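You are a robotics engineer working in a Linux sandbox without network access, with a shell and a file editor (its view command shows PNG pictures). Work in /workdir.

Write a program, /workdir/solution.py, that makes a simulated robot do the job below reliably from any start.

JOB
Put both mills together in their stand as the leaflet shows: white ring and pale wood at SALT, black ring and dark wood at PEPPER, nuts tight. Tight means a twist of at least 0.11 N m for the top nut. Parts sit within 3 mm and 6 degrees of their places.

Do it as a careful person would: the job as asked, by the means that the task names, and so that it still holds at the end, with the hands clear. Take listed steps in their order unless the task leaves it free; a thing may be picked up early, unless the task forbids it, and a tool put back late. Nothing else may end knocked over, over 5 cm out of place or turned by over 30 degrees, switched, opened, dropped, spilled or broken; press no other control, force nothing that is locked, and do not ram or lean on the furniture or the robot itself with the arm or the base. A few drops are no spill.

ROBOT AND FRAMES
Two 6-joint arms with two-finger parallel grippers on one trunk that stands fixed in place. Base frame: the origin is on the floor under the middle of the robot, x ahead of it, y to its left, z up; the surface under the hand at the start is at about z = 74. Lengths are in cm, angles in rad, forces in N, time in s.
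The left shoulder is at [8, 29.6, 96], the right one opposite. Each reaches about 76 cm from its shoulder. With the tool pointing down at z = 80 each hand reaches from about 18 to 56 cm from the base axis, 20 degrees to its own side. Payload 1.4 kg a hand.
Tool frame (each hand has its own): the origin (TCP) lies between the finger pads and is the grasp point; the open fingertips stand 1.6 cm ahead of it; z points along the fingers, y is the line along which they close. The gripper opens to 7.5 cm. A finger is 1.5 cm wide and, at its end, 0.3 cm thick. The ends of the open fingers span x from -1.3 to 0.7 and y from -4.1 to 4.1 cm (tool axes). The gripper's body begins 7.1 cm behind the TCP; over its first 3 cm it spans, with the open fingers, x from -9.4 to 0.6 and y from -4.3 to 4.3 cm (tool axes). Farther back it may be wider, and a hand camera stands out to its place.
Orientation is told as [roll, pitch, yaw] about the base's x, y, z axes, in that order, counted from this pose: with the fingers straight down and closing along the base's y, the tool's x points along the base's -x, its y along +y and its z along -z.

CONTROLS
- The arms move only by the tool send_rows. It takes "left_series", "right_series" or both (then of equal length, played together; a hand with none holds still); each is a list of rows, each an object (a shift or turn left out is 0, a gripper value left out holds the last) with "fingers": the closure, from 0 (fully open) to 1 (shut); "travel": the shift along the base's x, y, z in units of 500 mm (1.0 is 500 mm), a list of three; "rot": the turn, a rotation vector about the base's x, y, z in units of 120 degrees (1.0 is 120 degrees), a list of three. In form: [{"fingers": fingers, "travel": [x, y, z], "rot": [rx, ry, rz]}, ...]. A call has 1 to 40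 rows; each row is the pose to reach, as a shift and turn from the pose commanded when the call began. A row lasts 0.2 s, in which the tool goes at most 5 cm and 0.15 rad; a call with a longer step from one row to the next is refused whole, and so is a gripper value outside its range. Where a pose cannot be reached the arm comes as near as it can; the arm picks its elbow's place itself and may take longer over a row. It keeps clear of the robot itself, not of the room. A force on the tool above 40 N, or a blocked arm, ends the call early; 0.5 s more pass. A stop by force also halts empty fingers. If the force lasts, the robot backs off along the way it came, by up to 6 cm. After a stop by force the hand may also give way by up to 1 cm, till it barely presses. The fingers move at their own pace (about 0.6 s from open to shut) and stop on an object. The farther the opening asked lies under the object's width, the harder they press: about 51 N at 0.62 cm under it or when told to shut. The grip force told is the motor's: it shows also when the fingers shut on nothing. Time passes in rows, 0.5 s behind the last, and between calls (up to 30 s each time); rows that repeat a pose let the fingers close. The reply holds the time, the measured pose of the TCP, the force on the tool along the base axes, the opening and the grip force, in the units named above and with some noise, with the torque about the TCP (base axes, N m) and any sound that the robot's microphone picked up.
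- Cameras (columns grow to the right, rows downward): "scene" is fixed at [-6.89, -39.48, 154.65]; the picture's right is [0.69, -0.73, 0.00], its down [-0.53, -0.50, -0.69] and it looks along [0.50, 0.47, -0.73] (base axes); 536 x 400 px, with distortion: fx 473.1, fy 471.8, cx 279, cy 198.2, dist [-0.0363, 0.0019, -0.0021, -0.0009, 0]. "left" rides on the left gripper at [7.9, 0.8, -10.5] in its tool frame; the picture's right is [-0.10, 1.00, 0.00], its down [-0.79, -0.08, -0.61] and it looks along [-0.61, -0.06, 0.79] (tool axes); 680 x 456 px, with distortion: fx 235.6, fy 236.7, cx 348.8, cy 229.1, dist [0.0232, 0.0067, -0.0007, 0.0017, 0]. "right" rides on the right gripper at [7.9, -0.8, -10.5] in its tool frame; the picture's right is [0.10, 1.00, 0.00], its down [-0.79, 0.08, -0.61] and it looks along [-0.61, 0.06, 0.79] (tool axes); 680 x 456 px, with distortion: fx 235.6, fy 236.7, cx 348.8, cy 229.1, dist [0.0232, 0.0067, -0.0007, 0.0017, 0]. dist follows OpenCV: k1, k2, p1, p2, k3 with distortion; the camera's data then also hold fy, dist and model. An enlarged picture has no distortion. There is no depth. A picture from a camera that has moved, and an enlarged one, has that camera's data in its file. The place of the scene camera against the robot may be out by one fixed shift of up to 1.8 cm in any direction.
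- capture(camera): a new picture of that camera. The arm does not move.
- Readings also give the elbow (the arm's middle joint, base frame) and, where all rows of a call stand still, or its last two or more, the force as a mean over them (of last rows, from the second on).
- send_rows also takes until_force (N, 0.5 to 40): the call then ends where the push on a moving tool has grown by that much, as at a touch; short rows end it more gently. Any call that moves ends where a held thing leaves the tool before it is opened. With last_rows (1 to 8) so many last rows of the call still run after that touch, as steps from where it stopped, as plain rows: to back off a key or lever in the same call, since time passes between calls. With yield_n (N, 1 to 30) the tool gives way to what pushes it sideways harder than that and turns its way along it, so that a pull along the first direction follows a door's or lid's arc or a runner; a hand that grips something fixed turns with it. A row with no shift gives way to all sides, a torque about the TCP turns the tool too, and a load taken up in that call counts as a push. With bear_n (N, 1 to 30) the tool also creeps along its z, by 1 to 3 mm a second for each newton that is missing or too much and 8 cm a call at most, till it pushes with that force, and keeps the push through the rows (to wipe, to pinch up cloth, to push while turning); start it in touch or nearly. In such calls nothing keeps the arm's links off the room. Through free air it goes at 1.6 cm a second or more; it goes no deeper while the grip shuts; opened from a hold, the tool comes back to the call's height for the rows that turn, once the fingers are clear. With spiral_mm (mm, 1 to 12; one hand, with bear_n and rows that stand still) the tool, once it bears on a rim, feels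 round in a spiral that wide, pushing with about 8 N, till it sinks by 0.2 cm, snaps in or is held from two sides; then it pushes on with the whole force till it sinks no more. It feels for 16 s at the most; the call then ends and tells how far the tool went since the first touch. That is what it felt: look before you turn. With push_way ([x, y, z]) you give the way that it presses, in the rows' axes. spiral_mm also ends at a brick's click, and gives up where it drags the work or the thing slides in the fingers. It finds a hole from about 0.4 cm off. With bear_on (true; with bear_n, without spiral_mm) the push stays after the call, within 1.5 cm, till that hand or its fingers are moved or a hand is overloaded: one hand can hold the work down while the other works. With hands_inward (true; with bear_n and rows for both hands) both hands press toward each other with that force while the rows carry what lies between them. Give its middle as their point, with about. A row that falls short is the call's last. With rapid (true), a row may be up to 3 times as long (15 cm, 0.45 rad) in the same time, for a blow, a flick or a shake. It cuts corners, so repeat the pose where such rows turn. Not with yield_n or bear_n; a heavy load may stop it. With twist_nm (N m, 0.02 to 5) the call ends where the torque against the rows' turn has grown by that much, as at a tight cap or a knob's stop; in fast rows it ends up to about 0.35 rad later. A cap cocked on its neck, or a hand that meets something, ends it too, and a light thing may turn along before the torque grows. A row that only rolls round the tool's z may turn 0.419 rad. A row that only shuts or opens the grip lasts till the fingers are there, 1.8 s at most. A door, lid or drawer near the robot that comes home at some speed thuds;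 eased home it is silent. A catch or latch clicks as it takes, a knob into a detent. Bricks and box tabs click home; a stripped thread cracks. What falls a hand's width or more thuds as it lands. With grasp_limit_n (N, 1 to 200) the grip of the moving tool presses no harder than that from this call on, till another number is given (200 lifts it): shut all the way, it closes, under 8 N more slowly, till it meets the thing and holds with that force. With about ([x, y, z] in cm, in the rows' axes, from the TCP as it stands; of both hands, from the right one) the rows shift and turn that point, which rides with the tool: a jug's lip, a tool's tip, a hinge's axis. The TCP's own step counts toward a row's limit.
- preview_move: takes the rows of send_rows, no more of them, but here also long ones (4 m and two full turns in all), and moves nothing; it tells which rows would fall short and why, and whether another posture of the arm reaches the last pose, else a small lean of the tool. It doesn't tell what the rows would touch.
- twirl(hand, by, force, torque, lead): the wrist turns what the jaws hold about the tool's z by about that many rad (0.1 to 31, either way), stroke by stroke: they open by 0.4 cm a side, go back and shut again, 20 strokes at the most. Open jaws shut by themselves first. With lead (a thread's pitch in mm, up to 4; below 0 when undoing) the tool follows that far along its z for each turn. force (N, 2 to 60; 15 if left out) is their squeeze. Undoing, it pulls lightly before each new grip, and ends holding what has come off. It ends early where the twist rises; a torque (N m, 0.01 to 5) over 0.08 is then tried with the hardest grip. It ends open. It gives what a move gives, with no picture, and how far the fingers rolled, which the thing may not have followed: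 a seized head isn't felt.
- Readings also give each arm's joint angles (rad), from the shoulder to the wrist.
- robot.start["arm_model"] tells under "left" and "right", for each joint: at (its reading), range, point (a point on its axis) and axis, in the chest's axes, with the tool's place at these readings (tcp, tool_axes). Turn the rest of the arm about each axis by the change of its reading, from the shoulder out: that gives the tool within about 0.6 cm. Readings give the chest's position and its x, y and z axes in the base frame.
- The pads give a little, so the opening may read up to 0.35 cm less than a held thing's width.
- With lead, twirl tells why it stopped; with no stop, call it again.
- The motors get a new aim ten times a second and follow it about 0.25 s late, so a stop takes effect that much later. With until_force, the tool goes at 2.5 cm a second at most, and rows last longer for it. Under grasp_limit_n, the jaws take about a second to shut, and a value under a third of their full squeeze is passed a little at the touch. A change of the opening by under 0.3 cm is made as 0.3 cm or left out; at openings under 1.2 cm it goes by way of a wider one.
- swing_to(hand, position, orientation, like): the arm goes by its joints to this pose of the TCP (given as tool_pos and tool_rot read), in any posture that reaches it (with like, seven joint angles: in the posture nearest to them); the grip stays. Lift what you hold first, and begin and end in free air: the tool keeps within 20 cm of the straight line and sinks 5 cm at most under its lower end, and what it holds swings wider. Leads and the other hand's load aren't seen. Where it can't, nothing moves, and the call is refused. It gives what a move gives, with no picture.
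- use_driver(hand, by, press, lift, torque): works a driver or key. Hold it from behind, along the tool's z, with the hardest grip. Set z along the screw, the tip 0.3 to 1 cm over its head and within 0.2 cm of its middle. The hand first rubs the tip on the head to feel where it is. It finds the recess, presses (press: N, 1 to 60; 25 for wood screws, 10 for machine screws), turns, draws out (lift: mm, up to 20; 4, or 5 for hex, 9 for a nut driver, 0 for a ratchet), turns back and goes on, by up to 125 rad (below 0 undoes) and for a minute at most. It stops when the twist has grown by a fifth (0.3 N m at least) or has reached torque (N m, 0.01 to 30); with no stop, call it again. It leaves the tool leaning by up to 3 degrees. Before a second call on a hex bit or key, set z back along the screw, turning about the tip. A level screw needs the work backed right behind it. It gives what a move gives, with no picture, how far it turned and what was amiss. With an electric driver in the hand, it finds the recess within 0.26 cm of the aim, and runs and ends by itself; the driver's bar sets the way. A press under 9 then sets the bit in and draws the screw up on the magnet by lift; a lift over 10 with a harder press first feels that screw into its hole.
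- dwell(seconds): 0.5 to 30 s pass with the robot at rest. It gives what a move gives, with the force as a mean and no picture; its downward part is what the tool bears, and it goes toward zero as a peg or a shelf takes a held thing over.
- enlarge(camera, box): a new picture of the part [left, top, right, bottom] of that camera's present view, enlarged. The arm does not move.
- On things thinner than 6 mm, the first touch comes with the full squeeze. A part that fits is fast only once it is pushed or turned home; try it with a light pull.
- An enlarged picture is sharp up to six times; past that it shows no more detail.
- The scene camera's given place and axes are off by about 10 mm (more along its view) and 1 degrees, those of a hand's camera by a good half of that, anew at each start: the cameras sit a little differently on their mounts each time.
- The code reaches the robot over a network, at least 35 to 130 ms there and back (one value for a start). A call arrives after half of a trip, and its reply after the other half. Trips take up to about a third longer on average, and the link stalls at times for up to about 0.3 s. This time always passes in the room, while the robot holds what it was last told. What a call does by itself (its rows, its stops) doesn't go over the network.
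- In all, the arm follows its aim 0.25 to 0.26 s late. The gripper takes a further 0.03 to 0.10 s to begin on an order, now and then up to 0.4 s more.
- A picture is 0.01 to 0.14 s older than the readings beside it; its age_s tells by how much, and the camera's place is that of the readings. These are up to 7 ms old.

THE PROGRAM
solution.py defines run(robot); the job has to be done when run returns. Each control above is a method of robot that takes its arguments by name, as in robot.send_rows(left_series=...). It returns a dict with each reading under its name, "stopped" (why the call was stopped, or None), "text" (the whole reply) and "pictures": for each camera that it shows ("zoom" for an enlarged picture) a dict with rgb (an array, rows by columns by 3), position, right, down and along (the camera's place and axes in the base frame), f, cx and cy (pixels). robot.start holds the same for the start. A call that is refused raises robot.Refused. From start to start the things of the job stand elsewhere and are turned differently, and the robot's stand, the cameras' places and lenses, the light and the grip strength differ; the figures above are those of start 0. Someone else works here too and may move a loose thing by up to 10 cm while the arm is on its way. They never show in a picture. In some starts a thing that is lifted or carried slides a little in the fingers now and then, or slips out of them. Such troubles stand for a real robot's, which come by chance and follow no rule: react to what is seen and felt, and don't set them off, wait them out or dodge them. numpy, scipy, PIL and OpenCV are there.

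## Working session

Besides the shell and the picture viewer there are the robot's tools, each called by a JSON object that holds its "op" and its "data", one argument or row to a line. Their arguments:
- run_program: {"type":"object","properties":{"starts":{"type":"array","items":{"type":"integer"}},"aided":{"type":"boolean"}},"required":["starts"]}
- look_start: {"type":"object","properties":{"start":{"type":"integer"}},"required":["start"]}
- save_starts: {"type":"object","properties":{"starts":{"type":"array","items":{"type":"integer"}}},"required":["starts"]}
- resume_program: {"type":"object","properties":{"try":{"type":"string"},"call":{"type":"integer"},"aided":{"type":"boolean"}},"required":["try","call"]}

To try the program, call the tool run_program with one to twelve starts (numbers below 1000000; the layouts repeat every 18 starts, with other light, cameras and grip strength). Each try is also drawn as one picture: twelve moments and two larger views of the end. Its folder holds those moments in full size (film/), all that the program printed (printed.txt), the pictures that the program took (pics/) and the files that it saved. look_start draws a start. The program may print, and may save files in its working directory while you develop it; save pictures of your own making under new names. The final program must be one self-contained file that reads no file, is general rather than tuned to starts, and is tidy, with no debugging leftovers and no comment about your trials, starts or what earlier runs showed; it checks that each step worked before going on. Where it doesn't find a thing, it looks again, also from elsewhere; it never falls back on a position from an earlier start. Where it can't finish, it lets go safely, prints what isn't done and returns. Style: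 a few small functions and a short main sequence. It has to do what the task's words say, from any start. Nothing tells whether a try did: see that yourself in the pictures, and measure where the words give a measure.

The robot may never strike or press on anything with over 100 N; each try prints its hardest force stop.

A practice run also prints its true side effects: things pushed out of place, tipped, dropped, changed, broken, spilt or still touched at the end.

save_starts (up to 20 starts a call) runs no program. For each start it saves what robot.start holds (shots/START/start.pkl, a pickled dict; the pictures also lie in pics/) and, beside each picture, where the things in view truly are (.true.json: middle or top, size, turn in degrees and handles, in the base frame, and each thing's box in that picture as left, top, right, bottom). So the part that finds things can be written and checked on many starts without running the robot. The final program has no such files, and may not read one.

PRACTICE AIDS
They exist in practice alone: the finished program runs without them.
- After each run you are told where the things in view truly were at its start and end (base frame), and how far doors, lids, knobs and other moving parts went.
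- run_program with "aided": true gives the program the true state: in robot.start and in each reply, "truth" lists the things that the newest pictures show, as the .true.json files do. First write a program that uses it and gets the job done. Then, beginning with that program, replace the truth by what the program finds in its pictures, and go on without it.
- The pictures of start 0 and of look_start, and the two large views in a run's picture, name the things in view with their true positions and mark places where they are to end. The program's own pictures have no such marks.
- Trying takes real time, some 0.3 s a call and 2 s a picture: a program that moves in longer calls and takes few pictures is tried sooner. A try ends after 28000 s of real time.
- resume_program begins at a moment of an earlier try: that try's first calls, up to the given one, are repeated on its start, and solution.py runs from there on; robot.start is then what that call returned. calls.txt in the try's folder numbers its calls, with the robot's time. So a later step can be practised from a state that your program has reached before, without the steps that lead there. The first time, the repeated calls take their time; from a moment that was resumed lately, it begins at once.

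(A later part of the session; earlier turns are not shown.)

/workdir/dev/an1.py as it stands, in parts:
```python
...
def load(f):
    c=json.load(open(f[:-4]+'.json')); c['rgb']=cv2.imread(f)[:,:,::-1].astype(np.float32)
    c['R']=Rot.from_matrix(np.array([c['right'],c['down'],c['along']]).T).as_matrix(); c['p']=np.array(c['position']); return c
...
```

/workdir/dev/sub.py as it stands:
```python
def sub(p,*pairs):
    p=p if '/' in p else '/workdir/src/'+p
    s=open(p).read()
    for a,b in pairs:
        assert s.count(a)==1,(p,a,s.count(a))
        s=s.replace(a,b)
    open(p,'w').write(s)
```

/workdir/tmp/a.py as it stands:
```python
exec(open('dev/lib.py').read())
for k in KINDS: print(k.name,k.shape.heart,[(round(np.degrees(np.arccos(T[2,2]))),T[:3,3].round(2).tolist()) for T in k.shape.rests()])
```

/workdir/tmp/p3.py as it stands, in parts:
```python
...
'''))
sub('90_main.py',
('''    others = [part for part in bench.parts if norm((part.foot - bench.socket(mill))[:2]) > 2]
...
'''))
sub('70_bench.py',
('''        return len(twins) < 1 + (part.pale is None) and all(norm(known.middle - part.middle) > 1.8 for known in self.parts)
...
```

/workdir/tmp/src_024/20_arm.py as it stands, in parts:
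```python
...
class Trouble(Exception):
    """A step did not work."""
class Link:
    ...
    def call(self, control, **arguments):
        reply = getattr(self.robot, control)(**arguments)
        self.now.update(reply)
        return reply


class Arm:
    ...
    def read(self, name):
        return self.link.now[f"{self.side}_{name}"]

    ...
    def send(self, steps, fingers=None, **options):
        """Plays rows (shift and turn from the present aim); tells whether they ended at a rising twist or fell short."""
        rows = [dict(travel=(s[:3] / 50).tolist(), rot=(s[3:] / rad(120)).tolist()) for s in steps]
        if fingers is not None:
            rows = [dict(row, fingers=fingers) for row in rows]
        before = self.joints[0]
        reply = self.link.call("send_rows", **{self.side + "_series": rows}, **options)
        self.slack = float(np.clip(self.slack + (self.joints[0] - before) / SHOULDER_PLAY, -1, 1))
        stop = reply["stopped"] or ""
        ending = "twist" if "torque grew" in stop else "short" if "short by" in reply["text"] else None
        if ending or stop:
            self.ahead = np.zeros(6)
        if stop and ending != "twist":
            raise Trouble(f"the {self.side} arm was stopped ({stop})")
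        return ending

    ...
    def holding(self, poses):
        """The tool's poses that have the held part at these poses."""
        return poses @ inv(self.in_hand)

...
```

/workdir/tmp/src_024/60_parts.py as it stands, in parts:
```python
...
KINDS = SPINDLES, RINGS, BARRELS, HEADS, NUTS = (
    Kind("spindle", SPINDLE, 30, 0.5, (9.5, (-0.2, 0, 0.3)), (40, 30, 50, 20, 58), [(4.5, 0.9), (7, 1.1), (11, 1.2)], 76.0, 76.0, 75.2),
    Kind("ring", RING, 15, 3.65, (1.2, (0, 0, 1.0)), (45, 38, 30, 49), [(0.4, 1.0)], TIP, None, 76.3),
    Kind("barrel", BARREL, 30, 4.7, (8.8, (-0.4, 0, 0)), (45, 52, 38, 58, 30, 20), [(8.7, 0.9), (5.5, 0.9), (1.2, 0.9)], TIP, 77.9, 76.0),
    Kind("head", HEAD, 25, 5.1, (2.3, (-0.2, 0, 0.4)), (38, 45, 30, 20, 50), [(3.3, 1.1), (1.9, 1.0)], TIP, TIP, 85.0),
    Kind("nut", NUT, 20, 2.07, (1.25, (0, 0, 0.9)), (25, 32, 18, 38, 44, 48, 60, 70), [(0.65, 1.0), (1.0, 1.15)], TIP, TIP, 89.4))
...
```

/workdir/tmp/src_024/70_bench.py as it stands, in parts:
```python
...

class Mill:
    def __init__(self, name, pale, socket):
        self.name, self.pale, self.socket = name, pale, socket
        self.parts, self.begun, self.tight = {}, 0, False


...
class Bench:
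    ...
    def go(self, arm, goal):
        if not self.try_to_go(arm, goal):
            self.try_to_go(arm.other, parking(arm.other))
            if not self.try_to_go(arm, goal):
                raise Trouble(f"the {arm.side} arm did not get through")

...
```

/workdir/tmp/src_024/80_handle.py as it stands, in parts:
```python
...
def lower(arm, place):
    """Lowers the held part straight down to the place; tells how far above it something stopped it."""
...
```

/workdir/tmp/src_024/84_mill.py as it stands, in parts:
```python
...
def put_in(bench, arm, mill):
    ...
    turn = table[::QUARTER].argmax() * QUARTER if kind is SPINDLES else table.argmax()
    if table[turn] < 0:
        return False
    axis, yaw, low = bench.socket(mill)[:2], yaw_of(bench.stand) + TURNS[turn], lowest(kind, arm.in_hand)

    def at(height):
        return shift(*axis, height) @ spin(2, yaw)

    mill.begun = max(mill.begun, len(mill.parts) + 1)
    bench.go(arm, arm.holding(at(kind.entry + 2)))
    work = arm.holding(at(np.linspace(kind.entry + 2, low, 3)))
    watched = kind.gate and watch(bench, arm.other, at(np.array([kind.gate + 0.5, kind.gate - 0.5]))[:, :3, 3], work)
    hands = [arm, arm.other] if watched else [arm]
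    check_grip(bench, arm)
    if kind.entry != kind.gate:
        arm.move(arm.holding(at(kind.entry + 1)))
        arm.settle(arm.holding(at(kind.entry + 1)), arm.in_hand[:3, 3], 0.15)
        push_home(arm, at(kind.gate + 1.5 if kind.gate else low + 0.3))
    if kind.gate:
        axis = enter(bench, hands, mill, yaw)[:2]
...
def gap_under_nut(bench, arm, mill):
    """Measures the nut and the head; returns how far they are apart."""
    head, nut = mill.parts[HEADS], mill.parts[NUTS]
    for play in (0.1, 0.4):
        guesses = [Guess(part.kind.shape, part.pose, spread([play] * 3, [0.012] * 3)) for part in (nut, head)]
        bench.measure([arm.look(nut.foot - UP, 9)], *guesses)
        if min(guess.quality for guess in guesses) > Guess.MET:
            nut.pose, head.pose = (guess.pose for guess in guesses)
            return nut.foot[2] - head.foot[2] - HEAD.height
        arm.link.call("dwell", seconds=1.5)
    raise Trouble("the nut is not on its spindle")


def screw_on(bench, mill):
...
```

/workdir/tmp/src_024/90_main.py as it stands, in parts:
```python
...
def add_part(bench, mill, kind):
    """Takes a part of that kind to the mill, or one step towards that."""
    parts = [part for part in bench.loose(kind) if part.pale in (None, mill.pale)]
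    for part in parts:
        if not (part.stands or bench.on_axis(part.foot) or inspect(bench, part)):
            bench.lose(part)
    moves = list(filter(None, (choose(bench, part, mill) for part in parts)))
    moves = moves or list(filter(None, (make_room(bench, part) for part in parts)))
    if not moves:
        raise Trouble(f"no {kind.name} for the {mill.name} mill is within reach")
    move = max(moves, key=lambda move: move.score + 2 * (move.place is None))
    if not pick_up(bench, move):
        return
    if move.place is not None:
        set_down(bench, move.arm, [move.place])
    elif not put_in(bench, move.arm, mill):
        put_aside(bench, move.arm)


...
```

```bash
cd /workdir && cat > tmp/p1.py <<'EOF'
exec(open('/workdir/dev/sub.py').read())
sub('84_mill.py',
("""    mill.begun = max(mill.begun, len(mill.parts) + 1)
    bench.go(arm, arm.holding(at(kind.entry + 2)))
""","""    bench.go(arm, arm.holding(at(kind.entry + 2)))
    mill.begun = len(mill.parts) + 1
"""),
("""        arm.link.call("dwell", seconds=1.5)
    raise Trouble("the nut is not on its spindle")
""","""        arm.link.call("dwell", seconds=1.5)
    mill.begun = KINDS.index(NUTS)
    raise Trouble("the nut is not on its spindle")
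"""))
sub('90_main.py',
("""    for part in parts:
        if not (part.stands or""","""    if not parts:
        mill.begun = len(mill.parts) + 1  # so that it is sought in the mill too
        raise Trouble(f"no {kind.name} for the {mill.name} mill was found")
    for part in parts:
        if not (part.stands or"""))
sub('20_arm.py',
("""        if stop and ending != "twist":
""","""        if "left the tool" in stop:
            self.held = None
        if stop and ending != "twist":
"""))
sub('70_bench.py',
("""class Mill:
""","""class Mill:
    \"\"\"parts are those seen to be in it; begun tells how many may be.\"\"\"

"""))
EOF
python3 tmp/p1.py && grep -n "begun" src/*.py && grep -h "left the tool" runs/*/log.txt | cut -c1-200 | grep STOPPED | head -20; cat build.sh; cat dev/faults.py
```

```text
src/70_bench.py:6:    """parts are those seen to be in it; begun tells how many may be."""
src/70_bench.py:10:        self.parts, self.begun, self.tight = {}, 0, False
src/84_mill.py:90:    mill.begun = len(mill.parts) + 1
src/84_mill.py:154:    mill.begun = KINDS.index(NUTS)
src/90_main.py:20:                  for kind in KINDS[:mill.begun]}
src/90_main.py:44:        if mill.begun:
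src/90_main.py:74:        mill.begun = len(mill.parts) + 1  # so that it is sought in the mill too
[ 467 p 69  764.4] STOPPED send_rows stopped in row 1 (right hand): the held thing left the tool; the commanded pose is now the measured one
[ 472 p 69  776.2] STOPPED send_rows stopped in row 14 (right hand): the held thing left the tool; the commanded pose is now the measured one
[ 238 p 95  342.6] STOPPED send_rows stopped in row 4 (right hand): the held thing left the tool; the commanded pose is now the measured one
[ 381 p148  581.2] STOPPED send_rows stopped in row 5 (right hand): the held thing left the tool; the commanded pose is now the measured one
[ 279 p121  434.1] STOPPED send_rows stopped in row 4 (left hand): the held thing left the tool; the commanded pose is now the measured one
[ 177 p 81  268.9] STOPPED send_rows stopped in row 5 (left hand): the held thing left the tool; the commanded pose is now the measured one
[ 364 p139  627.9] STOPPED send_rows stopped in row 6 (left hand): the held thing left the tool; the commanded pose is now the measured one
[ 112 p 58  179.6] STOPPED send_rows stopped in row 6 (left hand): the held thing left the tool; the commanded pose is now the measured one
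[ 634 p230  938.3] STOPPED send_rows stopped in row 4 (right hand): the held thing left the tool; the commanded pose is now the measured one
[ 195 p 84  286.9] STOPPED send_rows stopped in row 1 (left hand): the held thing left the tool; the commanded pose is now the measured one
[ 314 p129  475.5] STOPPED send_rows stopped in row 6 (left hand): the held thing left the tool; the commanded pose is now the measured one
[ 412 p151  629.6] STOPPED send_rows stopped in row 6 (left hand): the held thing left the tool; the commanded pose is now the measured one
#!/bin/bash
# ./build.sh            -> final solution ; ./build.sh dev/a.py dev/b.py -> dev build with extras appended
cd /workdir; cat src/*.py "$@" > solution.py; python3 -m py_compile solution.py && wc -l solution.py

# ======================= dev: lets parts fall on purpose to practise the recovery
import json, os
PLAN = FAULT_PLAN
MAX_TROUBLE[0] = 8
_F = dict(todo=None, armed=None, rng=None)
_put = put_in
def put_in(bench, arm, mill):
    if _F['todo'] is None:
        key = min(PLAN, key=lambda k: norm(np.array(k) - (bench.stand[:2, 3] - _G[0][:2])))
        _F['todo'] = list(PLAN[key]); dbg('FAULTS', _F['todo'])
    for f in _F['todo']:
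        if f[0] == arm.held.kind.name and f[1] == mill.name: _F['armed'] = (arm, f[2]); _F['todo'].remove(f); break
    try: return _put(bench, arm, mill)
    finally: _F['armed'] = None
_drive = Arm.drive
def drive(self, path, touching=False, **o):
    if _F['armed'] and _F['armed'][0] is self and len(path) > 4:
        share = _F['armed'][1]; _F['armed'] = None
        _drive(self, path[:max(1, int(share * len(path)))])
        dbg('TEXT DROP', self.held.kind.name, 'from', self.part_pose[:3, 3]); self.open_to(FULL_OPENING); self.link.call('dwell', seconds=1.0); self.grip(20)
        raise Trouble('dropped on purpose')
    return _drive(self, path, touching, **o)
Arm.drive = drive
```

```bash
cd /workdir && cat > tmp/q.py <<'EOF'
import pickle,glob,re
for f in sorted(glob.glob('runs/*/log.txt')):
    if 'left the tool' not in open(f).read(): continue
    L=pickle.load(open(f[:-3]+'pkl','rb')); C=[e for e in L if e['kind']=='call']
    for i,e in enumerate(C):
        s=e['now'].get('stopped') or ''
        if 'left the tool' in s:
            side='left' if 'left hand' in s else 'right'
            print(f[5:-8],e.get('n'),[ (c['now'].get(side+'_width'),c['now'].get(side+'_gripper_force')) for c in C[i-1:i+4]], [l for l in e['now']['text'].split('\n') if 'thud' in l.lower()])
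EOF
python3 tmp/q.py
```

```text
014_start5 467 [(1.78, 10.0), (0.0, 17.9), (3.4, 0.1), (3.4, 0.1), (3.4, 0.1)] []
014_start5 472 [(2.11, 14.2), (0.0, 10.3), (0.0, 10.2), (3.4, 0.1), (3.4, 0.0)] []
018_start16 238 [(None, None), (1.86, 0.0), (0.0, 37.8), (0.0, 37.8), (0.0, 38.0)] []
021_start43 381 [(None, None), (2.85, 0.0), (0.0, 45.8), (0.0, 46.2), (0.0, 45.8)] []
021_start44 279 [(None, None), (0.58, 0.0), (0.0, 18.8), (0.0, 19.1), (0.0, 19.2)] []
021_start53 177 [(None, None), (1.92, 0.1), (0.0, 25.5), (0.0, 25.3), (0.0, 25.5)] []
022_start54 364 [(None, None), (0.22, 0.1), (0.0, 39.1), (0.0, 39.2), (None, None)] ['heard: thud']
022_start55 112 [(0.45, 17.4), (0.0, 44.5), (0.0, 44.5), (2.01, 0.0), (2.01, 0.2)] []
022_start69 634 [(2.05, 15.7), (0.0, 0.1), (0.0, 0.0), (0.0, 0.1), (0.0, 0.0)] []
024_start75 195 [(None, None), (0.0, 24.4), (0.0, 23.8), (2.0, 0.1), (2.0, 0.0)] []
024_start75 314 [(None, None), (3.43, 0.0), (0.0, 42.1), (0.0, 41.3), (0.0, 41.3)] ['heard: thud']
024_start87 412 [(None, None), (1.18, 0.0), (0.0, 0.0), (0.0, 0.0), (0.0, 0.0)] []
```

```bash
cd /workdir && ./build.sh dev/hooks.py && (time timeout 560 python3 dev/fake.py 3 2>&1 | tail -8); ./build.sh && cp -r src tmp/src_025
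```

```text
2239 solution.py
Looking again: the spindle's foot was not made out.
The salt mill is together and tight.
The pepper mill is together and tight.
clock 715.2000000000006
2099 solution.py
real	5m0.608s
user	4m41.927s
sys	0m17.156s
```

{"op": "run_program", "data": {
  "starts": [100,101,102,103,104,105,106,107,108,109,110,111],
  "aided": false
}}

```text
start 100: the program ran to its end; ended at 1251 s after 697 calls; force stops 0; side effects: none; picture: runs/025_start100/film.png
truly, at the start (base frame, cm): mill stand middle [51.7, 20.1, 75.0], turned -81.0 degrees; mill spindle middle [64.4, 29.0, 81.6], turned -77.0 degrees; grinding ring middle [32.1, 22.2, 74.8], turned 25.0 degrees; mill barrel middle [59.0, 54.3, 78.9], turned -62.0 degrees; mill head middle [47.2, -8.3, 76.2], turned -34.0 degrees; mill spindle middle [33.9, 12.9, 81.6], turned -139.0 degrees; grinding ring middle [31.9, 30.6, 74.8], turned -64.0 degrees; mill barrel middle [57.1, -6.9, 78.9], turned -70.0 degrees; mill head middle [45.3, 42.8, 76.2], turned -20.0 degrees; top nut middle [60.7, 44.3, 74.9], turned -72.0 degrees; top nut middle [64.5, 2.1, 74.9], turned -26.0 degrees
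truly, at the end (base frame, cm): mill stand middle [51.7, 20.1, 75.0], turned -81.0 degrees; mill spindle middle [51.5, 26.0, 82.8], turned -82.0 degrees; grinding ring middle [51.5, 26.0, 77.1], turned 75.0 degrees; mill barrel middle [51.6, 26.1, 80.9], turned -91.0 degrees; mill head middle [51.5, 26.0, 87.2], turned 6.0 degrees; mill spindle middle [53.2, 14.5, 82.8], turned -78.0 degrees; grinding ring middle [53.2, 14.5, 77.1], turned -33.0 degrees; mill barrel middle [53.2, 14.4, 80.9], turned -52.0 degrees; mill head middle [53.2, 14.5, 87.2], turned -51.0 degrees; top nut middle [51.5, 26.0, 90.3], turned -111.0 degrees; top nut middle [53.2, 14.5, 90.3], turned -62.0 degrees
The salt mill is together and tight.
The pepper mill is together and tight.

start 101: the program ran to its end; ended at 1896 s after 919 calls; force stops 0; side effects: none; picture: runs/025_start101/film.png
truly, at the start (base frame, cm): mill stand middle [56.4, 13.1, 75.0], turned -101.0 degrees; mill spindle middle [68.3, 9.2, 81.6], turned 96.0 degrees; grinding ring middle [47.7, -13.9, 74.8], turned -54.0 degrees; mill barrel middle [39.1, 13.3, 78.9], turned -99.0 degrees; mill head middle [55.6, -11.9, 76.2], turned 144.0 degrees; mill spindle middle [67.8, -7.5, 81.6], turned -45.0 degrees; grinding ring middle [57.6, 29.7, 74.8], turned -57.0 degrees; mill barrel middle [43.1, -25.1, 78.9], turned 25.0 degrees; mill head middle [35.9, 41.4, 76.2], turned 93.0 degrees; top nut middle [79.7, 32.4, 74.9], turned 170.0 degrees; top nut middle [56.5, -21.8, 74.9], turned -117.0 degrees
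truly, at the end (base frame, cm): mill stand middle [56.4, 13.1, 75.0], turned -101.0 degrees; mill spindle middle [58.1, 18.7, 82.8], turned 79.0 degrees; grinding ring middle [58.2, 18.8, 77.1], turned -23.0 degrees; mill barrel middle [63.4, 6.6, 77.7], turned 103.0 degrees; mill head middle [55.6, -11.9, 76.2], turned 144.0 degrees; mill spindle middle [56.0, 7.3, 82.8], turned -11.0 degrees; grinding ring middle [56.0, 7.2, 77.1], turned -53.0 degrees; mill barrel middle [43.2, -25.0, 78.9], turned 25.0 degrees; mill head middle [35.9, 41.4, 76.2], turned 93.0 degrees; top nut middle [73.3, 38.4, 74.9], turned -178.0 degrees; top nut middle [56.5, -21.8, 74.9], turned -117.0 degrees
Looking again: the left arm was stopped (stopped in row 6 (left hand): the held thing left the tool; the commanded pose is now the measured one).
Looking again: the left arm was stopped (stopped in row 11 (left hand): the held thing left the tool; the commanded pose is now the measured one).
Looking again: the left arm was stopped (stopped in row 6 (left hand): the held thing left the tool; the commanded pose is now the measured one).
Looking again: no barrel for the salt mill is within reach.
Looking again: no barrel for the salt mill is within reach.
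Looking again: no barrel for the salt mill is within reach.
Looking again: no barrel for the salt mill is within reach.
Looking again: no barrel for the salt mill is within reach.
Looking again: no barrel for the salt mill is within reach.
Looking again: no barrel for the salt mill is within reach.
Looking again: no barrel for the salt mill is within reach.
The salt mill lacks: barrel, head, nut, tightening.
The pepper mill lacks: barrel, head, nut, tightening.

start 102: the program ran to its end; ended at 1378 s after 826 calls; force stops 0; side effects: none; picture: runs/025_start102/film.png
truly, at the start (base frame, cm): mill stand middle [45.0, -3.5, 75.0], turned -1.0 degrees; mill spindle middle [38.8, 18.8, 81.6], turned -36.0 degrees; grinding ring middle [45.4, -22.0, 74.8], turned -95.0 degrees; mill barrel middle [66.3, 10.5, 78.9], turned 12.0 degrees; mill head middle [68.9, -14.4, 76.2], turned 103.0 degrees; mill spindle middle [47.1, -32.0, 81.6], turned -116.0 degrees; grinding ring middle [32.6, 9.1, 74.8], turned -52.0 degrees; mill barrel middle [60.0, -17.1, 78.9], turned -139.0 degrees; mill head middle [58.9, 41.8, 76.2], turned -67.0 degrees; top nut middle [51.1, 22.2, 74.9], turned -27.0 degrees; top nut middle [57.3, -40.1, 74.9], turned 168.0 degrees
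truly, at the end (base frame, cm): mill stand middle [45.0, -3.5, 75.0], turned -1.0 degrees; mill spindle middle [39.1, -2.8, 82.8], turned -90.0 degrees; grinding ring middle [39.2, -2.8, 77.1], turned -66.0 degrees; mill barrel middle [39.3, -2.8, 80.9], turned -19.0 degrees; mill head middle [39.2, -2.8, 87.2], turned 125.0 degrees; mill spindle middle [50.7, -3.0, 82.8], turned -93.0 degrees; grinding ring middle [50.7, -3.1, 77.1], turned -58.0 degrees; mill barrel middle [50.8, -3.1, 80.9], turned -97.0 degrees; mill head middle [50.8, -3.0, 87.2], turned -119.0 degrees; top nut middle [50.7, -3.0, 90.3], turned -64.0 degrees; top nut middle [39.1, -2.8, 90.3], turned -160.0 degrees
Looking again: the left arm was stopped (stopped in row 8 (left hand): the held thing left the tool; the commanded pose is now the measured one).
The salt mill is together and tight.
The pepper mill is together and tight.

start 103: the program ran to its end; ended at 1474 s after 787 calls; force stops 0; side effects: none; picture: runs/025_start103/film.png
truly, at the start (base frame, cm): mill stand middle [46.1, -23.1, 75.0], turned 125.0 degrees; mill spindle middle [40.3, -33.5, 81.6], turned 88.0 degrees; grinding ring middle [28.5, -17.1, 74.8], turned -19.0 degrees; mill barrel middle [66.7, -18.1, 78.9], turned 173.0 degrees; mill head middle [41.6, -49.4, 76.2], turned -112.0 degrees; mill spindle middle [22.7, -45.0, 81.6], turned 54.0 degrees; grinding ring middle [47.4, 1.8, 74.8], turned 100.0 degrees; mill barrel middle [13.6, -56.7, 76.5], turned -174.0 degrees; mill head middle [56.6, -8.6, 76.2], turned -67.0 degrees; top nut middle [78.1, -18.1, 74.9], turned -116.0 degrees; top nut middle [46.8, -62.8, 74.9], turned -135.0 degrees
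truly, at the end (base frame, cm): mill stand middle [46.1, -23.1, 75.0], turned 125.0 degrees; mill spindle middle [48.9, -28.2, 82.8], turned 127.0 degrees; grinding ring middle [48.8, -28.2, 77.1], turned -90.0 degrees; mill barrel middle [48.8, -28.2, 80.9], turned 172.0 degrees; mill head middle [48.9, -28.2, 87.2], turned -81.0 degrees; mill spindle middle [42.3, -18.6, 82.8], turned -143.0 degrees; grinding ring middle [42.3, -18.7, 77.1], turned 83.0 degrees; mill barrel middle [42.3, -18.7, 80.9], turned 127.0 degrees; mill head middle [42.4, -18.6, 87.2], turned -53.0 degrees; top nut middle [42.3, -18.6, 90.3], turned -83.0 degrees; top nut middle [48.9, -28.2, 90.3], turned -119.0 degrees
The salt mill is together and tight.
The pepper mill is together and tight.

start 104: the program ran to its end; ended at 1776 s after 958 calls; force stops 0; side effects: none; picture: runs/025_start104/film.png
truly, at the start (base frame, cm): mill stand middle [59.7, 3.6, 75.0], turned -93.0 degrees; mill spindle middle [50.2, 35.7, 81.6], turned 146.0 degrees; grinding ring middle [46.3, -8.1, 74.8], turned 45.0 degrees; mill barrel middle [57.9, 30.7, 78.9], turned 108.0 degrees; mill head middle [36.8, -24.1, 76.2], turned 133.0 degrees; mill spindle middle [37.5, 10.3, 81.6], turned -143.0 degrees; grinding ring middle [43.9, 21.9, 74.8], turned 102.0 degrees; mill barrel middle [53.9, -21.9, 78.9], turned -18.0 degrees; mill head middle [34.1, 18.8, 76.2], turned -27.0 degrees; top nut middle [45.6, 30.0, 74.9], turned -172.0 degrees; top nut middle [73.7, -7.2, 74.9], turned -147.0 degrees
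truly, at the end (base frame, cm): mill stand middle [59.7, 3.6, 75.0], turned -93.0 degrees; mill spindle middle [59.9, -2.3, 82.8], turned 84.0 degrees; grinding ring middle [60.5, 9.3, 77.1], turned 56.0 degrees; mill barrel middle [60.6, 9.2, 80.9], turned 84.0 degrees; mill head middle [60.6, 9.3, 87.2], turned 170.0 degrees; mill spindle middle [60.6, 9.4, 82.8], turned -94.0 degrees; grinding ring middle [59.8, -2.3, 77.1], turned 130.0 degrees; mill barrel middle [59.9, -2.2, 80.9], turned 96.0 degrees; mill head middle [59.9, -2.2, 87.2], turned -63.0 degrees; top nut middle [60.6, 9.4, 90.3], turned 176.0 degrees; top nut middle [59.9, -2.3, 90.3], turned -143.0 degrees
Looking again: the ring is not where it was.
Looking again: the right arm was stopped (stopped in row 7 (right hand): the held thing left the tool; the commanded pose is now the measured one).
The salt mill is together and tight.
The pepper mill is together and tight.

start 105: the program ran to its end; ended at 1307 s after 804 calls; force stops 0; side effects: none; picture: runs/025_start105/film.png
truly, at the start (base frame, cm): mill stand middle [50.4, 3.4, 75.0], turned 173.0 degrees; mill spindle middle [52.6, 25.2, 81.6], turned -103.0 degrees; grinding ring middle [42.9, -12.4, 74.8], turned 152.0 degrees; mill barrel middle [66.9, 21.1, 78.9], turned -99.0 degrees; mill head middle [64.1, -8.3, 76.2], turned 73.0 degrees; mill spindle middle [42.1, -29.1, 81.6], turned -22.0 degrees; grinding ring middle [29.7, 10.6, 74.8], turned 125.0 degrees; mill barrel middle [71.5, -33.6, 78.9], turned -92.0 degrees; mill head middle [49.8, 17.7, 76.2], turned -55.0 degrees; top nut middle [67.7, 41.3, 74.9], turned 159.0 degrees; top nut middle [52.0, -13.9, 74.9], turned -89.0 degrees
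truly, at the end (base frame, cm): mill stand middle [50.4, 3.4, 75.0], turned 173.0 degrees; grinding ring middle [56.2, 2.1, 77.1], turned 173.0 degrees; mill barrel middle [56.2, 2.1, 80.9], turned -143.0 degrees; mill head middle [56.1, 2.1, 87.2], turned 47.0 degrees; grinding ring middle [44.5, 3.5, 77.1], turned 97.0 degrees; mill barrel middle [44.6, 3.6, 80.9], turned -43.0 degrees; mill head middle [44.6, 3.5, 87.2], turned -66.0 degrees; top nut middle [44.6, 3.5, 90.3], turned 100.0 degrees; top nut middle [56.1, 2.2, 90.3], turned -62.0 degrees
The salt mill is together and tight.
The pepper mill is together and tight.

start 106: the program ran to its end; ended at 1566 s after 957 calls; force stops 0; side effects: none; picture: runs/025_start106/film.png
truly, at the start (base frame, cm): mill stand middle [53.4, -3.3, 75.0], turned -7.0 degrees; mill spindle middle [49.2, 15.8, 81.6], turned 160.0 degrees; grinding ring middle [29.7, -12.4, 74.8], turned -163.0 degrees; mill barrel middle [61.8, 12.6, 78.9], turned 164.0 degrees; mill head middle [52.0, -27.9, 76.2], turned 114.0 degrees; mill spindle middle [44.7, -44.9, 81.6], turned 49.0 degrees; grinding ring middle [36.6, 16.3, 74.8], turned 63.0 degrees; mill barrel middle [54.8, -19.4, 78.9], turned 75.0 degrees; mill head middle [37.2, 42.2, 76.2], turned -156.0 degrees; top nut middle [57.2, 28.0, 74.9], turned -4.0 degrees; top nut middle [44.9, -30.7, 74.9], turned -50.0 degrees
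truly, at the end (base frame, cm): mill stand middle [53.4, -3.3, 75.0], turned -7.0 degrees; mill spindle middle [47.7, -2.0, 82.8], turned 171.0 degrees; mill barrel middle [47.8, -2.1, 80.9], turned 143.0 degrees; mill head middle [47.7, -2.0, 87.2], turned 138.0 degrees; grinding ring middle [59.2, -3.5, 77.1], turned 40.0 degrees; mill barrel middle [59.2, -3.5, 80.9], turned 116.0 degrees; mill head middle [59.2, -3.5, 87.2], turned 111.0 degrees; top nut middle [59.2, -3.4, 90.3], turned -41.0 degrees; top nut middle [47.7, -2.0, 90.3], turned -32.0 degrees
Looking again: the nut is not where it was.
The salt mill is together and tight.
The pepper mill is together and tight.

start 107: the program ran to its end; ended at 1404 s after 850 calls; force stops 0; side effects: none; picture: runs/025_start107/film.png
truly, at the start (base frame, cm): mill stand middle [49.7, -7.2, 75.0], turned 5.0 degrees; mill spindle middle [50.6, 28.6, 81.6], turned 110.0 degrees; grinding ring middle [32.9, -20.0, 74.8], turned -117.0 degrees; mill barrel middle [47.7, 38.8, 78.9], turned -30.0 degrees; mill head middle [46.2, -20.6, 76.2], turned 7.0 degrees; mill spindle middle [58.1, 5.6, 81.6], turned 13.0 degrees; grinding ring middle [46.4, 7.4, 74.8], turned -151.0 degrees; mill barrel middle [60.3, -28.2, 78.9], turned -72.0 degrees; mill head middle [66.8, 3.5, 76.2], turned 14.0 degrees; top nut middle [39.7, 11.6, 74.9], turned -73.0 degrees; top nut middle [54.0, -19.1, 74.9], turned 83.0 degrees
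truly, at the end (base frame, cm): mill stand middle [49.7, -7.2, 75.0], turned 5.0 degrees; mill spindle middle [55.4, -6.1, 82.8], turned 96.0 degrees; mill barrel middle [44.0, -7.1, 80.9], turned -89.0 degrees; mill head middle [43.9, -7.1, 87.2], turned 24.0 degrees; mill spindle middle [43.9, -7.1, 82.8], turned 3.0 degrees; grinding ring middle [55.5, -6.0, 77.1], turned -173.0 degrees; mill barrel middle [55.5, -6.0, 80.9], turned -23.0 degrees; mill head middle [55.4, -6.0, 87.2], turned -3.0 degrees; top nut middle [43.9, -7.1, 90.3], turned -115.0 degrees; top nut middle [55.4, -6.1, 90.3], turned 100.0 degrees
Looking again: the spindle's foot was not made out.
The salt mill is together and tight.
The pepper mill is together and tight.

start 108: the program ran to its end; ended at 1326 s after 746 calls; force stops 0; side effects: none; picture: runs/025_start108/film.png
truly, at the start (base frame, cm): mill stand middle [53.9, 17.4, 75.0], turned 95.0 degrees; mill spindle middle [34.2, 9.6, 81.6], turned -161.0 degrees; grinding ring middle [32.5, -3.5, 74.8], turned -136.0 degrees; mill barrel middle [43.7, 49.2, 78.9], turned -53.0 degrees; mill head middle [50.2, 0.6, 76.2], turned -24.0 degrees; mill spindle middle [65.5, 23.5, 81.6], turned -20.0 degrees; grinding ring middle [43.0, 35.9, 74.8], turned -87.0 degrees; mill barrel middle [68.7, 8.8, 78.9], turned 97.0 degrees; mill head middle [37.2, 27.6, 76.2], turned -93.0 degrees; top nut middle [55.3, 39.5, 74.9], turned -169.0 degrees; top nut middle [52.1, -22.0, 74.9], turned 95.0 degrees
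truly, at the end (base frame, cm): mill stand middle [53.9, 17.4, 75.0], turned 95.0 degrees; mill spindle middle [52.8, 23.1, 82.8], turned -84.0 degrees; grinding ring middle [53.8, 11.6, 77.1], turned -97.0 degrees; mill barrel middle [53.9, 11.7, 80.9], turned -105.0 degrees; mill head middle [53.8, 11.6, 87.2], turned -48.0 degrees; mill spindle middle [53.9, 11.6, 82.8], turned 8.0 degrees; grinding ring middle [52.7, 23.1, 77.1], turned -67.0 degrees; mill barrel middle [52.7, 23.1, 80.9], turned 147.0 degrees; mill head middle [52.7, 23.2, 87.2], turned -65.0 degrees; top nut middle [53.9, 11.6, 90.3], turned 153.0 degrees; top nut middle [52.8, 23.1, 90.3], turned 135.0 degrees
The salt mill is together and tight.
The pepper mill is together and tight.

start 109: the program ran to its end; ended at 1296 s after 759 calls; force stops 0; side effects: none; picture: runs/025_start109/film.png
truly, at the start (base frame, cm): mill stand middle [50.3, 6.1, 75.0], turned 1.0 degrees; mill spindle middle [71.5, 25.0, 81.6], turned -87.0 degrees; grinding ring middle [50.2, -9.9, 74.8], turned 173.0 degrees; mill barrel middle [65.1, 45.5, 78.9], turned -19.0 degrees; mill head middle [45.2, -25.8, 76.2], turned 160.0 degrees; mill spindle middle [68.4, 13.3, 81.6], turned -162.0 degrees; grinding ring middle [57.9, 17.2, 74.8], turned 160.0 degrees; mill barrel middle [71.1, -26.7, 78.9], turned 95.0 degrees; mill head middle [48.2, 28.5, 76.2], turned 53.0 degrees; top nut middle [54.7, 36.4, 74.9], turned 122.0 degrees; top nut middle [60.9, -8.1, 74.9], turned 140.0 degrees
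truly, at the end (base frame, cm): mill stand middle [50.3, 6.1, 75.0], turned 1.0 degrees; grinding ring middle [44.4, 6.6, 77.1], turned -175.0 degrees; mill barrel middle [44.4, 6.6, 80.9], turned -66.0 degrees; mill head middle [44.4, 6.6, 87.2], turned -163.0 degrees; mill spindle middle [44.5, 6.6, 82.8], turned 179.0 degrees; grinding ring middle [56.2, 6.8, 77.1], turned 120.0 degrees; mill barrel middle [56.2, 6.8, 80.9], turned 166.0 degrees; mill head middle [56.1, 6.8, 87.2], turned 24.0 degrees; top nut middle [44.5, 6.6, 90.3], turned 60.0 degrees; top nut middle [56.1, 6.8, 90.3], turned 160.0 degrees
The salt mill is together and tight.
The pepper mill is together and tight.

start 110: the program ran to its end; ended at 1629 s after 874 calls; force stops 0; side effects: none; picture: runs/025_start110/film.png
truly, at the start (base frame, cm): mill stand middle [39.6, 5.8, 75.0], turned -13.0 degrees; mill spindle middle [68.6, 30.4, 81.6], turned 48.0 degrees; grinding ring middle [38.7, -8.3, 74.8], turned 75.0 degrees; mill barrel middle [40.6, 51.1, 78.9], turned -111.0 degrees; mill head middle [36.0, -19.6, 76.2], turned -55.0 degrees; mill spindle middle [58.8, -20.0, 81.6], turned -55.0 degrees; grinding ring middle [31.6, 18.9, 74.8], turned -82.0 degrees; mill barrel middle [61.7, 9.3, 78.9], turned 132.0 degrees; mill head middle [58.5, 29.7, 76.2], turned 3.0 degrees; top nut middle [71.4, 37.5, 74.9], turned 27.0 degrees; top nut middle [55.7, -29.8, 74.9], turned -151.0 degrees
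truly, at the end (base frame, cm): mill stand middle [39.6, 5.8, 75.0], turned -13.0 degrees; mill spindle middle [45.4, 5.2, 82.8], turned -12.0 degrees; grinding ring middle [34.0, 7.7, 77.1], turned 81.0 degrees; mill barrel middle [33.9, 7.8, 80.9], turned 173.0 degrees; mill head middle [34.0, 7.7, 87.2], turned -36.0 degrees; mill spindle middle [34.0, 7.7, 82.8], turned -11.0 degrees; grinding ring middle [45.3, 5.1, 77.1], turned -71.0 degrees; mill barrel middle [45.3, 5.1, 80.9], turned -4.0 degrees; mill head middle [45.4, 5.1, 87.2], turned -39.0 degrees; top nut middle [45.4, 5.2, 90.3], turned -27.0 degrees; top nut middle [34.0, 7.7, 90.3], turned -111.0 degrees
Looking again: the left arm was stopped (stopped in row 4 (left hand): the held thing left the tool; the commanded pose is now the measured one).
Looking again: the left arm was stopped (stopped in row 5 (left hand): the held thing left the tool; the commanded pose is now the measured one).
The salt mill is together and tight.
The pepper mill is together and tight.

start 111: the program ran to its end; ended at 1377 s after 786 calls; force stops 0; side effects: none; picture: runs/025_start111/film.png
truly, at the start (base frame, cm): mill stand middle [55.3, 17.3, 75.0], turned -11.0 degrees; mill spindle middle [34.2, 48.5, 81.6], turned 54.0 degrees; grinding ring middle [34.3, 3.6, 74.8], turned 55.0 degrees; mill barrel middle [70.5, 31.6, 78.9], turned -90.0 degrees; mill head middle [51.2, -10.6, 76.2], turned -175.0 degrees; mill spindle middle [39.4, 12.3, 81.6], turned 154.0 degrees; grinding ring middle [37.0, 21.1, 74.8], turned 67.0 degrees; mill barrel middle [49.9, 3.6, 78.9], turned 162.0 degrees; mill head middle [39.0, 30.3, 76.2], turned 89.0 degrees; top nut middle [53.8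, 29.9, 74.9], turned 126.0 degrees; top nut middle [62.2, -14.9, 74.9], turned -83.0 degrees
truly, at the end (base frame, cm): mill stand middle [55.3, 17.3, 75.0], turned -11.0 degrees; mill spindle middle [61.0, 16.8, 82.8], turned -9.0 degrees; grinding ring middle [49.7, 19.1, 77.1], turned 93.0 degrees; mill barrel middle [49.7, 19.1, 80.9], turned -100.0 degrees; mill head middle [49.7, 19.1, 87.2], turned -146.0 degrees; mill spindle middle [49.7, 19.0, 82.8], turned 171.0 degrees; grinding ring middle [61.0, 16.8, 77.1], turned -24.0 degrees; mill barrel middle [61.0, 16.7, 80.9], turned 142.0 degrees; mill head middle [61.1, 16.8, 87.2], turned 19.0 degrees; top nut middle [49.7, 19.0, 90.3], turned 94.0 degrees; top nut middle [61.0, 16.8, 90.3], turned -36.0 degrees
The salt mill is together and tight.
The pepper mill is together and tight.
```

```bash
cd /workdir; ls runs/025_start101 runs/025_start101/film; ls runs/025_start101/pics | tail -3; grep -n "left the tool\|stopped" runs/025_start101/calls.txt | cut -c1-250; head -5 runs/025_start101/calls.txt | cut -c1-300
```

```text
runs/025_start101:
calls.txt
film
film.png
pics
printed.txt
solution.py

runs/025_start101/film:
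00_0s.png
01_60s.png
02_106s.png
03_197s.png
04_310s.png
05_431s.png
06_665s.png
07_871s.png
08_1086s.png
09_1340s.png
10_1570s.png
11_1896s.png
977_zoom.png
980_zoom.json
980_zoom.png
1 0.1 s enlarge
2 1.5 s send_rows
3 1.6 s enlarge
4 3.0 s send_rows
5 3.1 s enlarge
```

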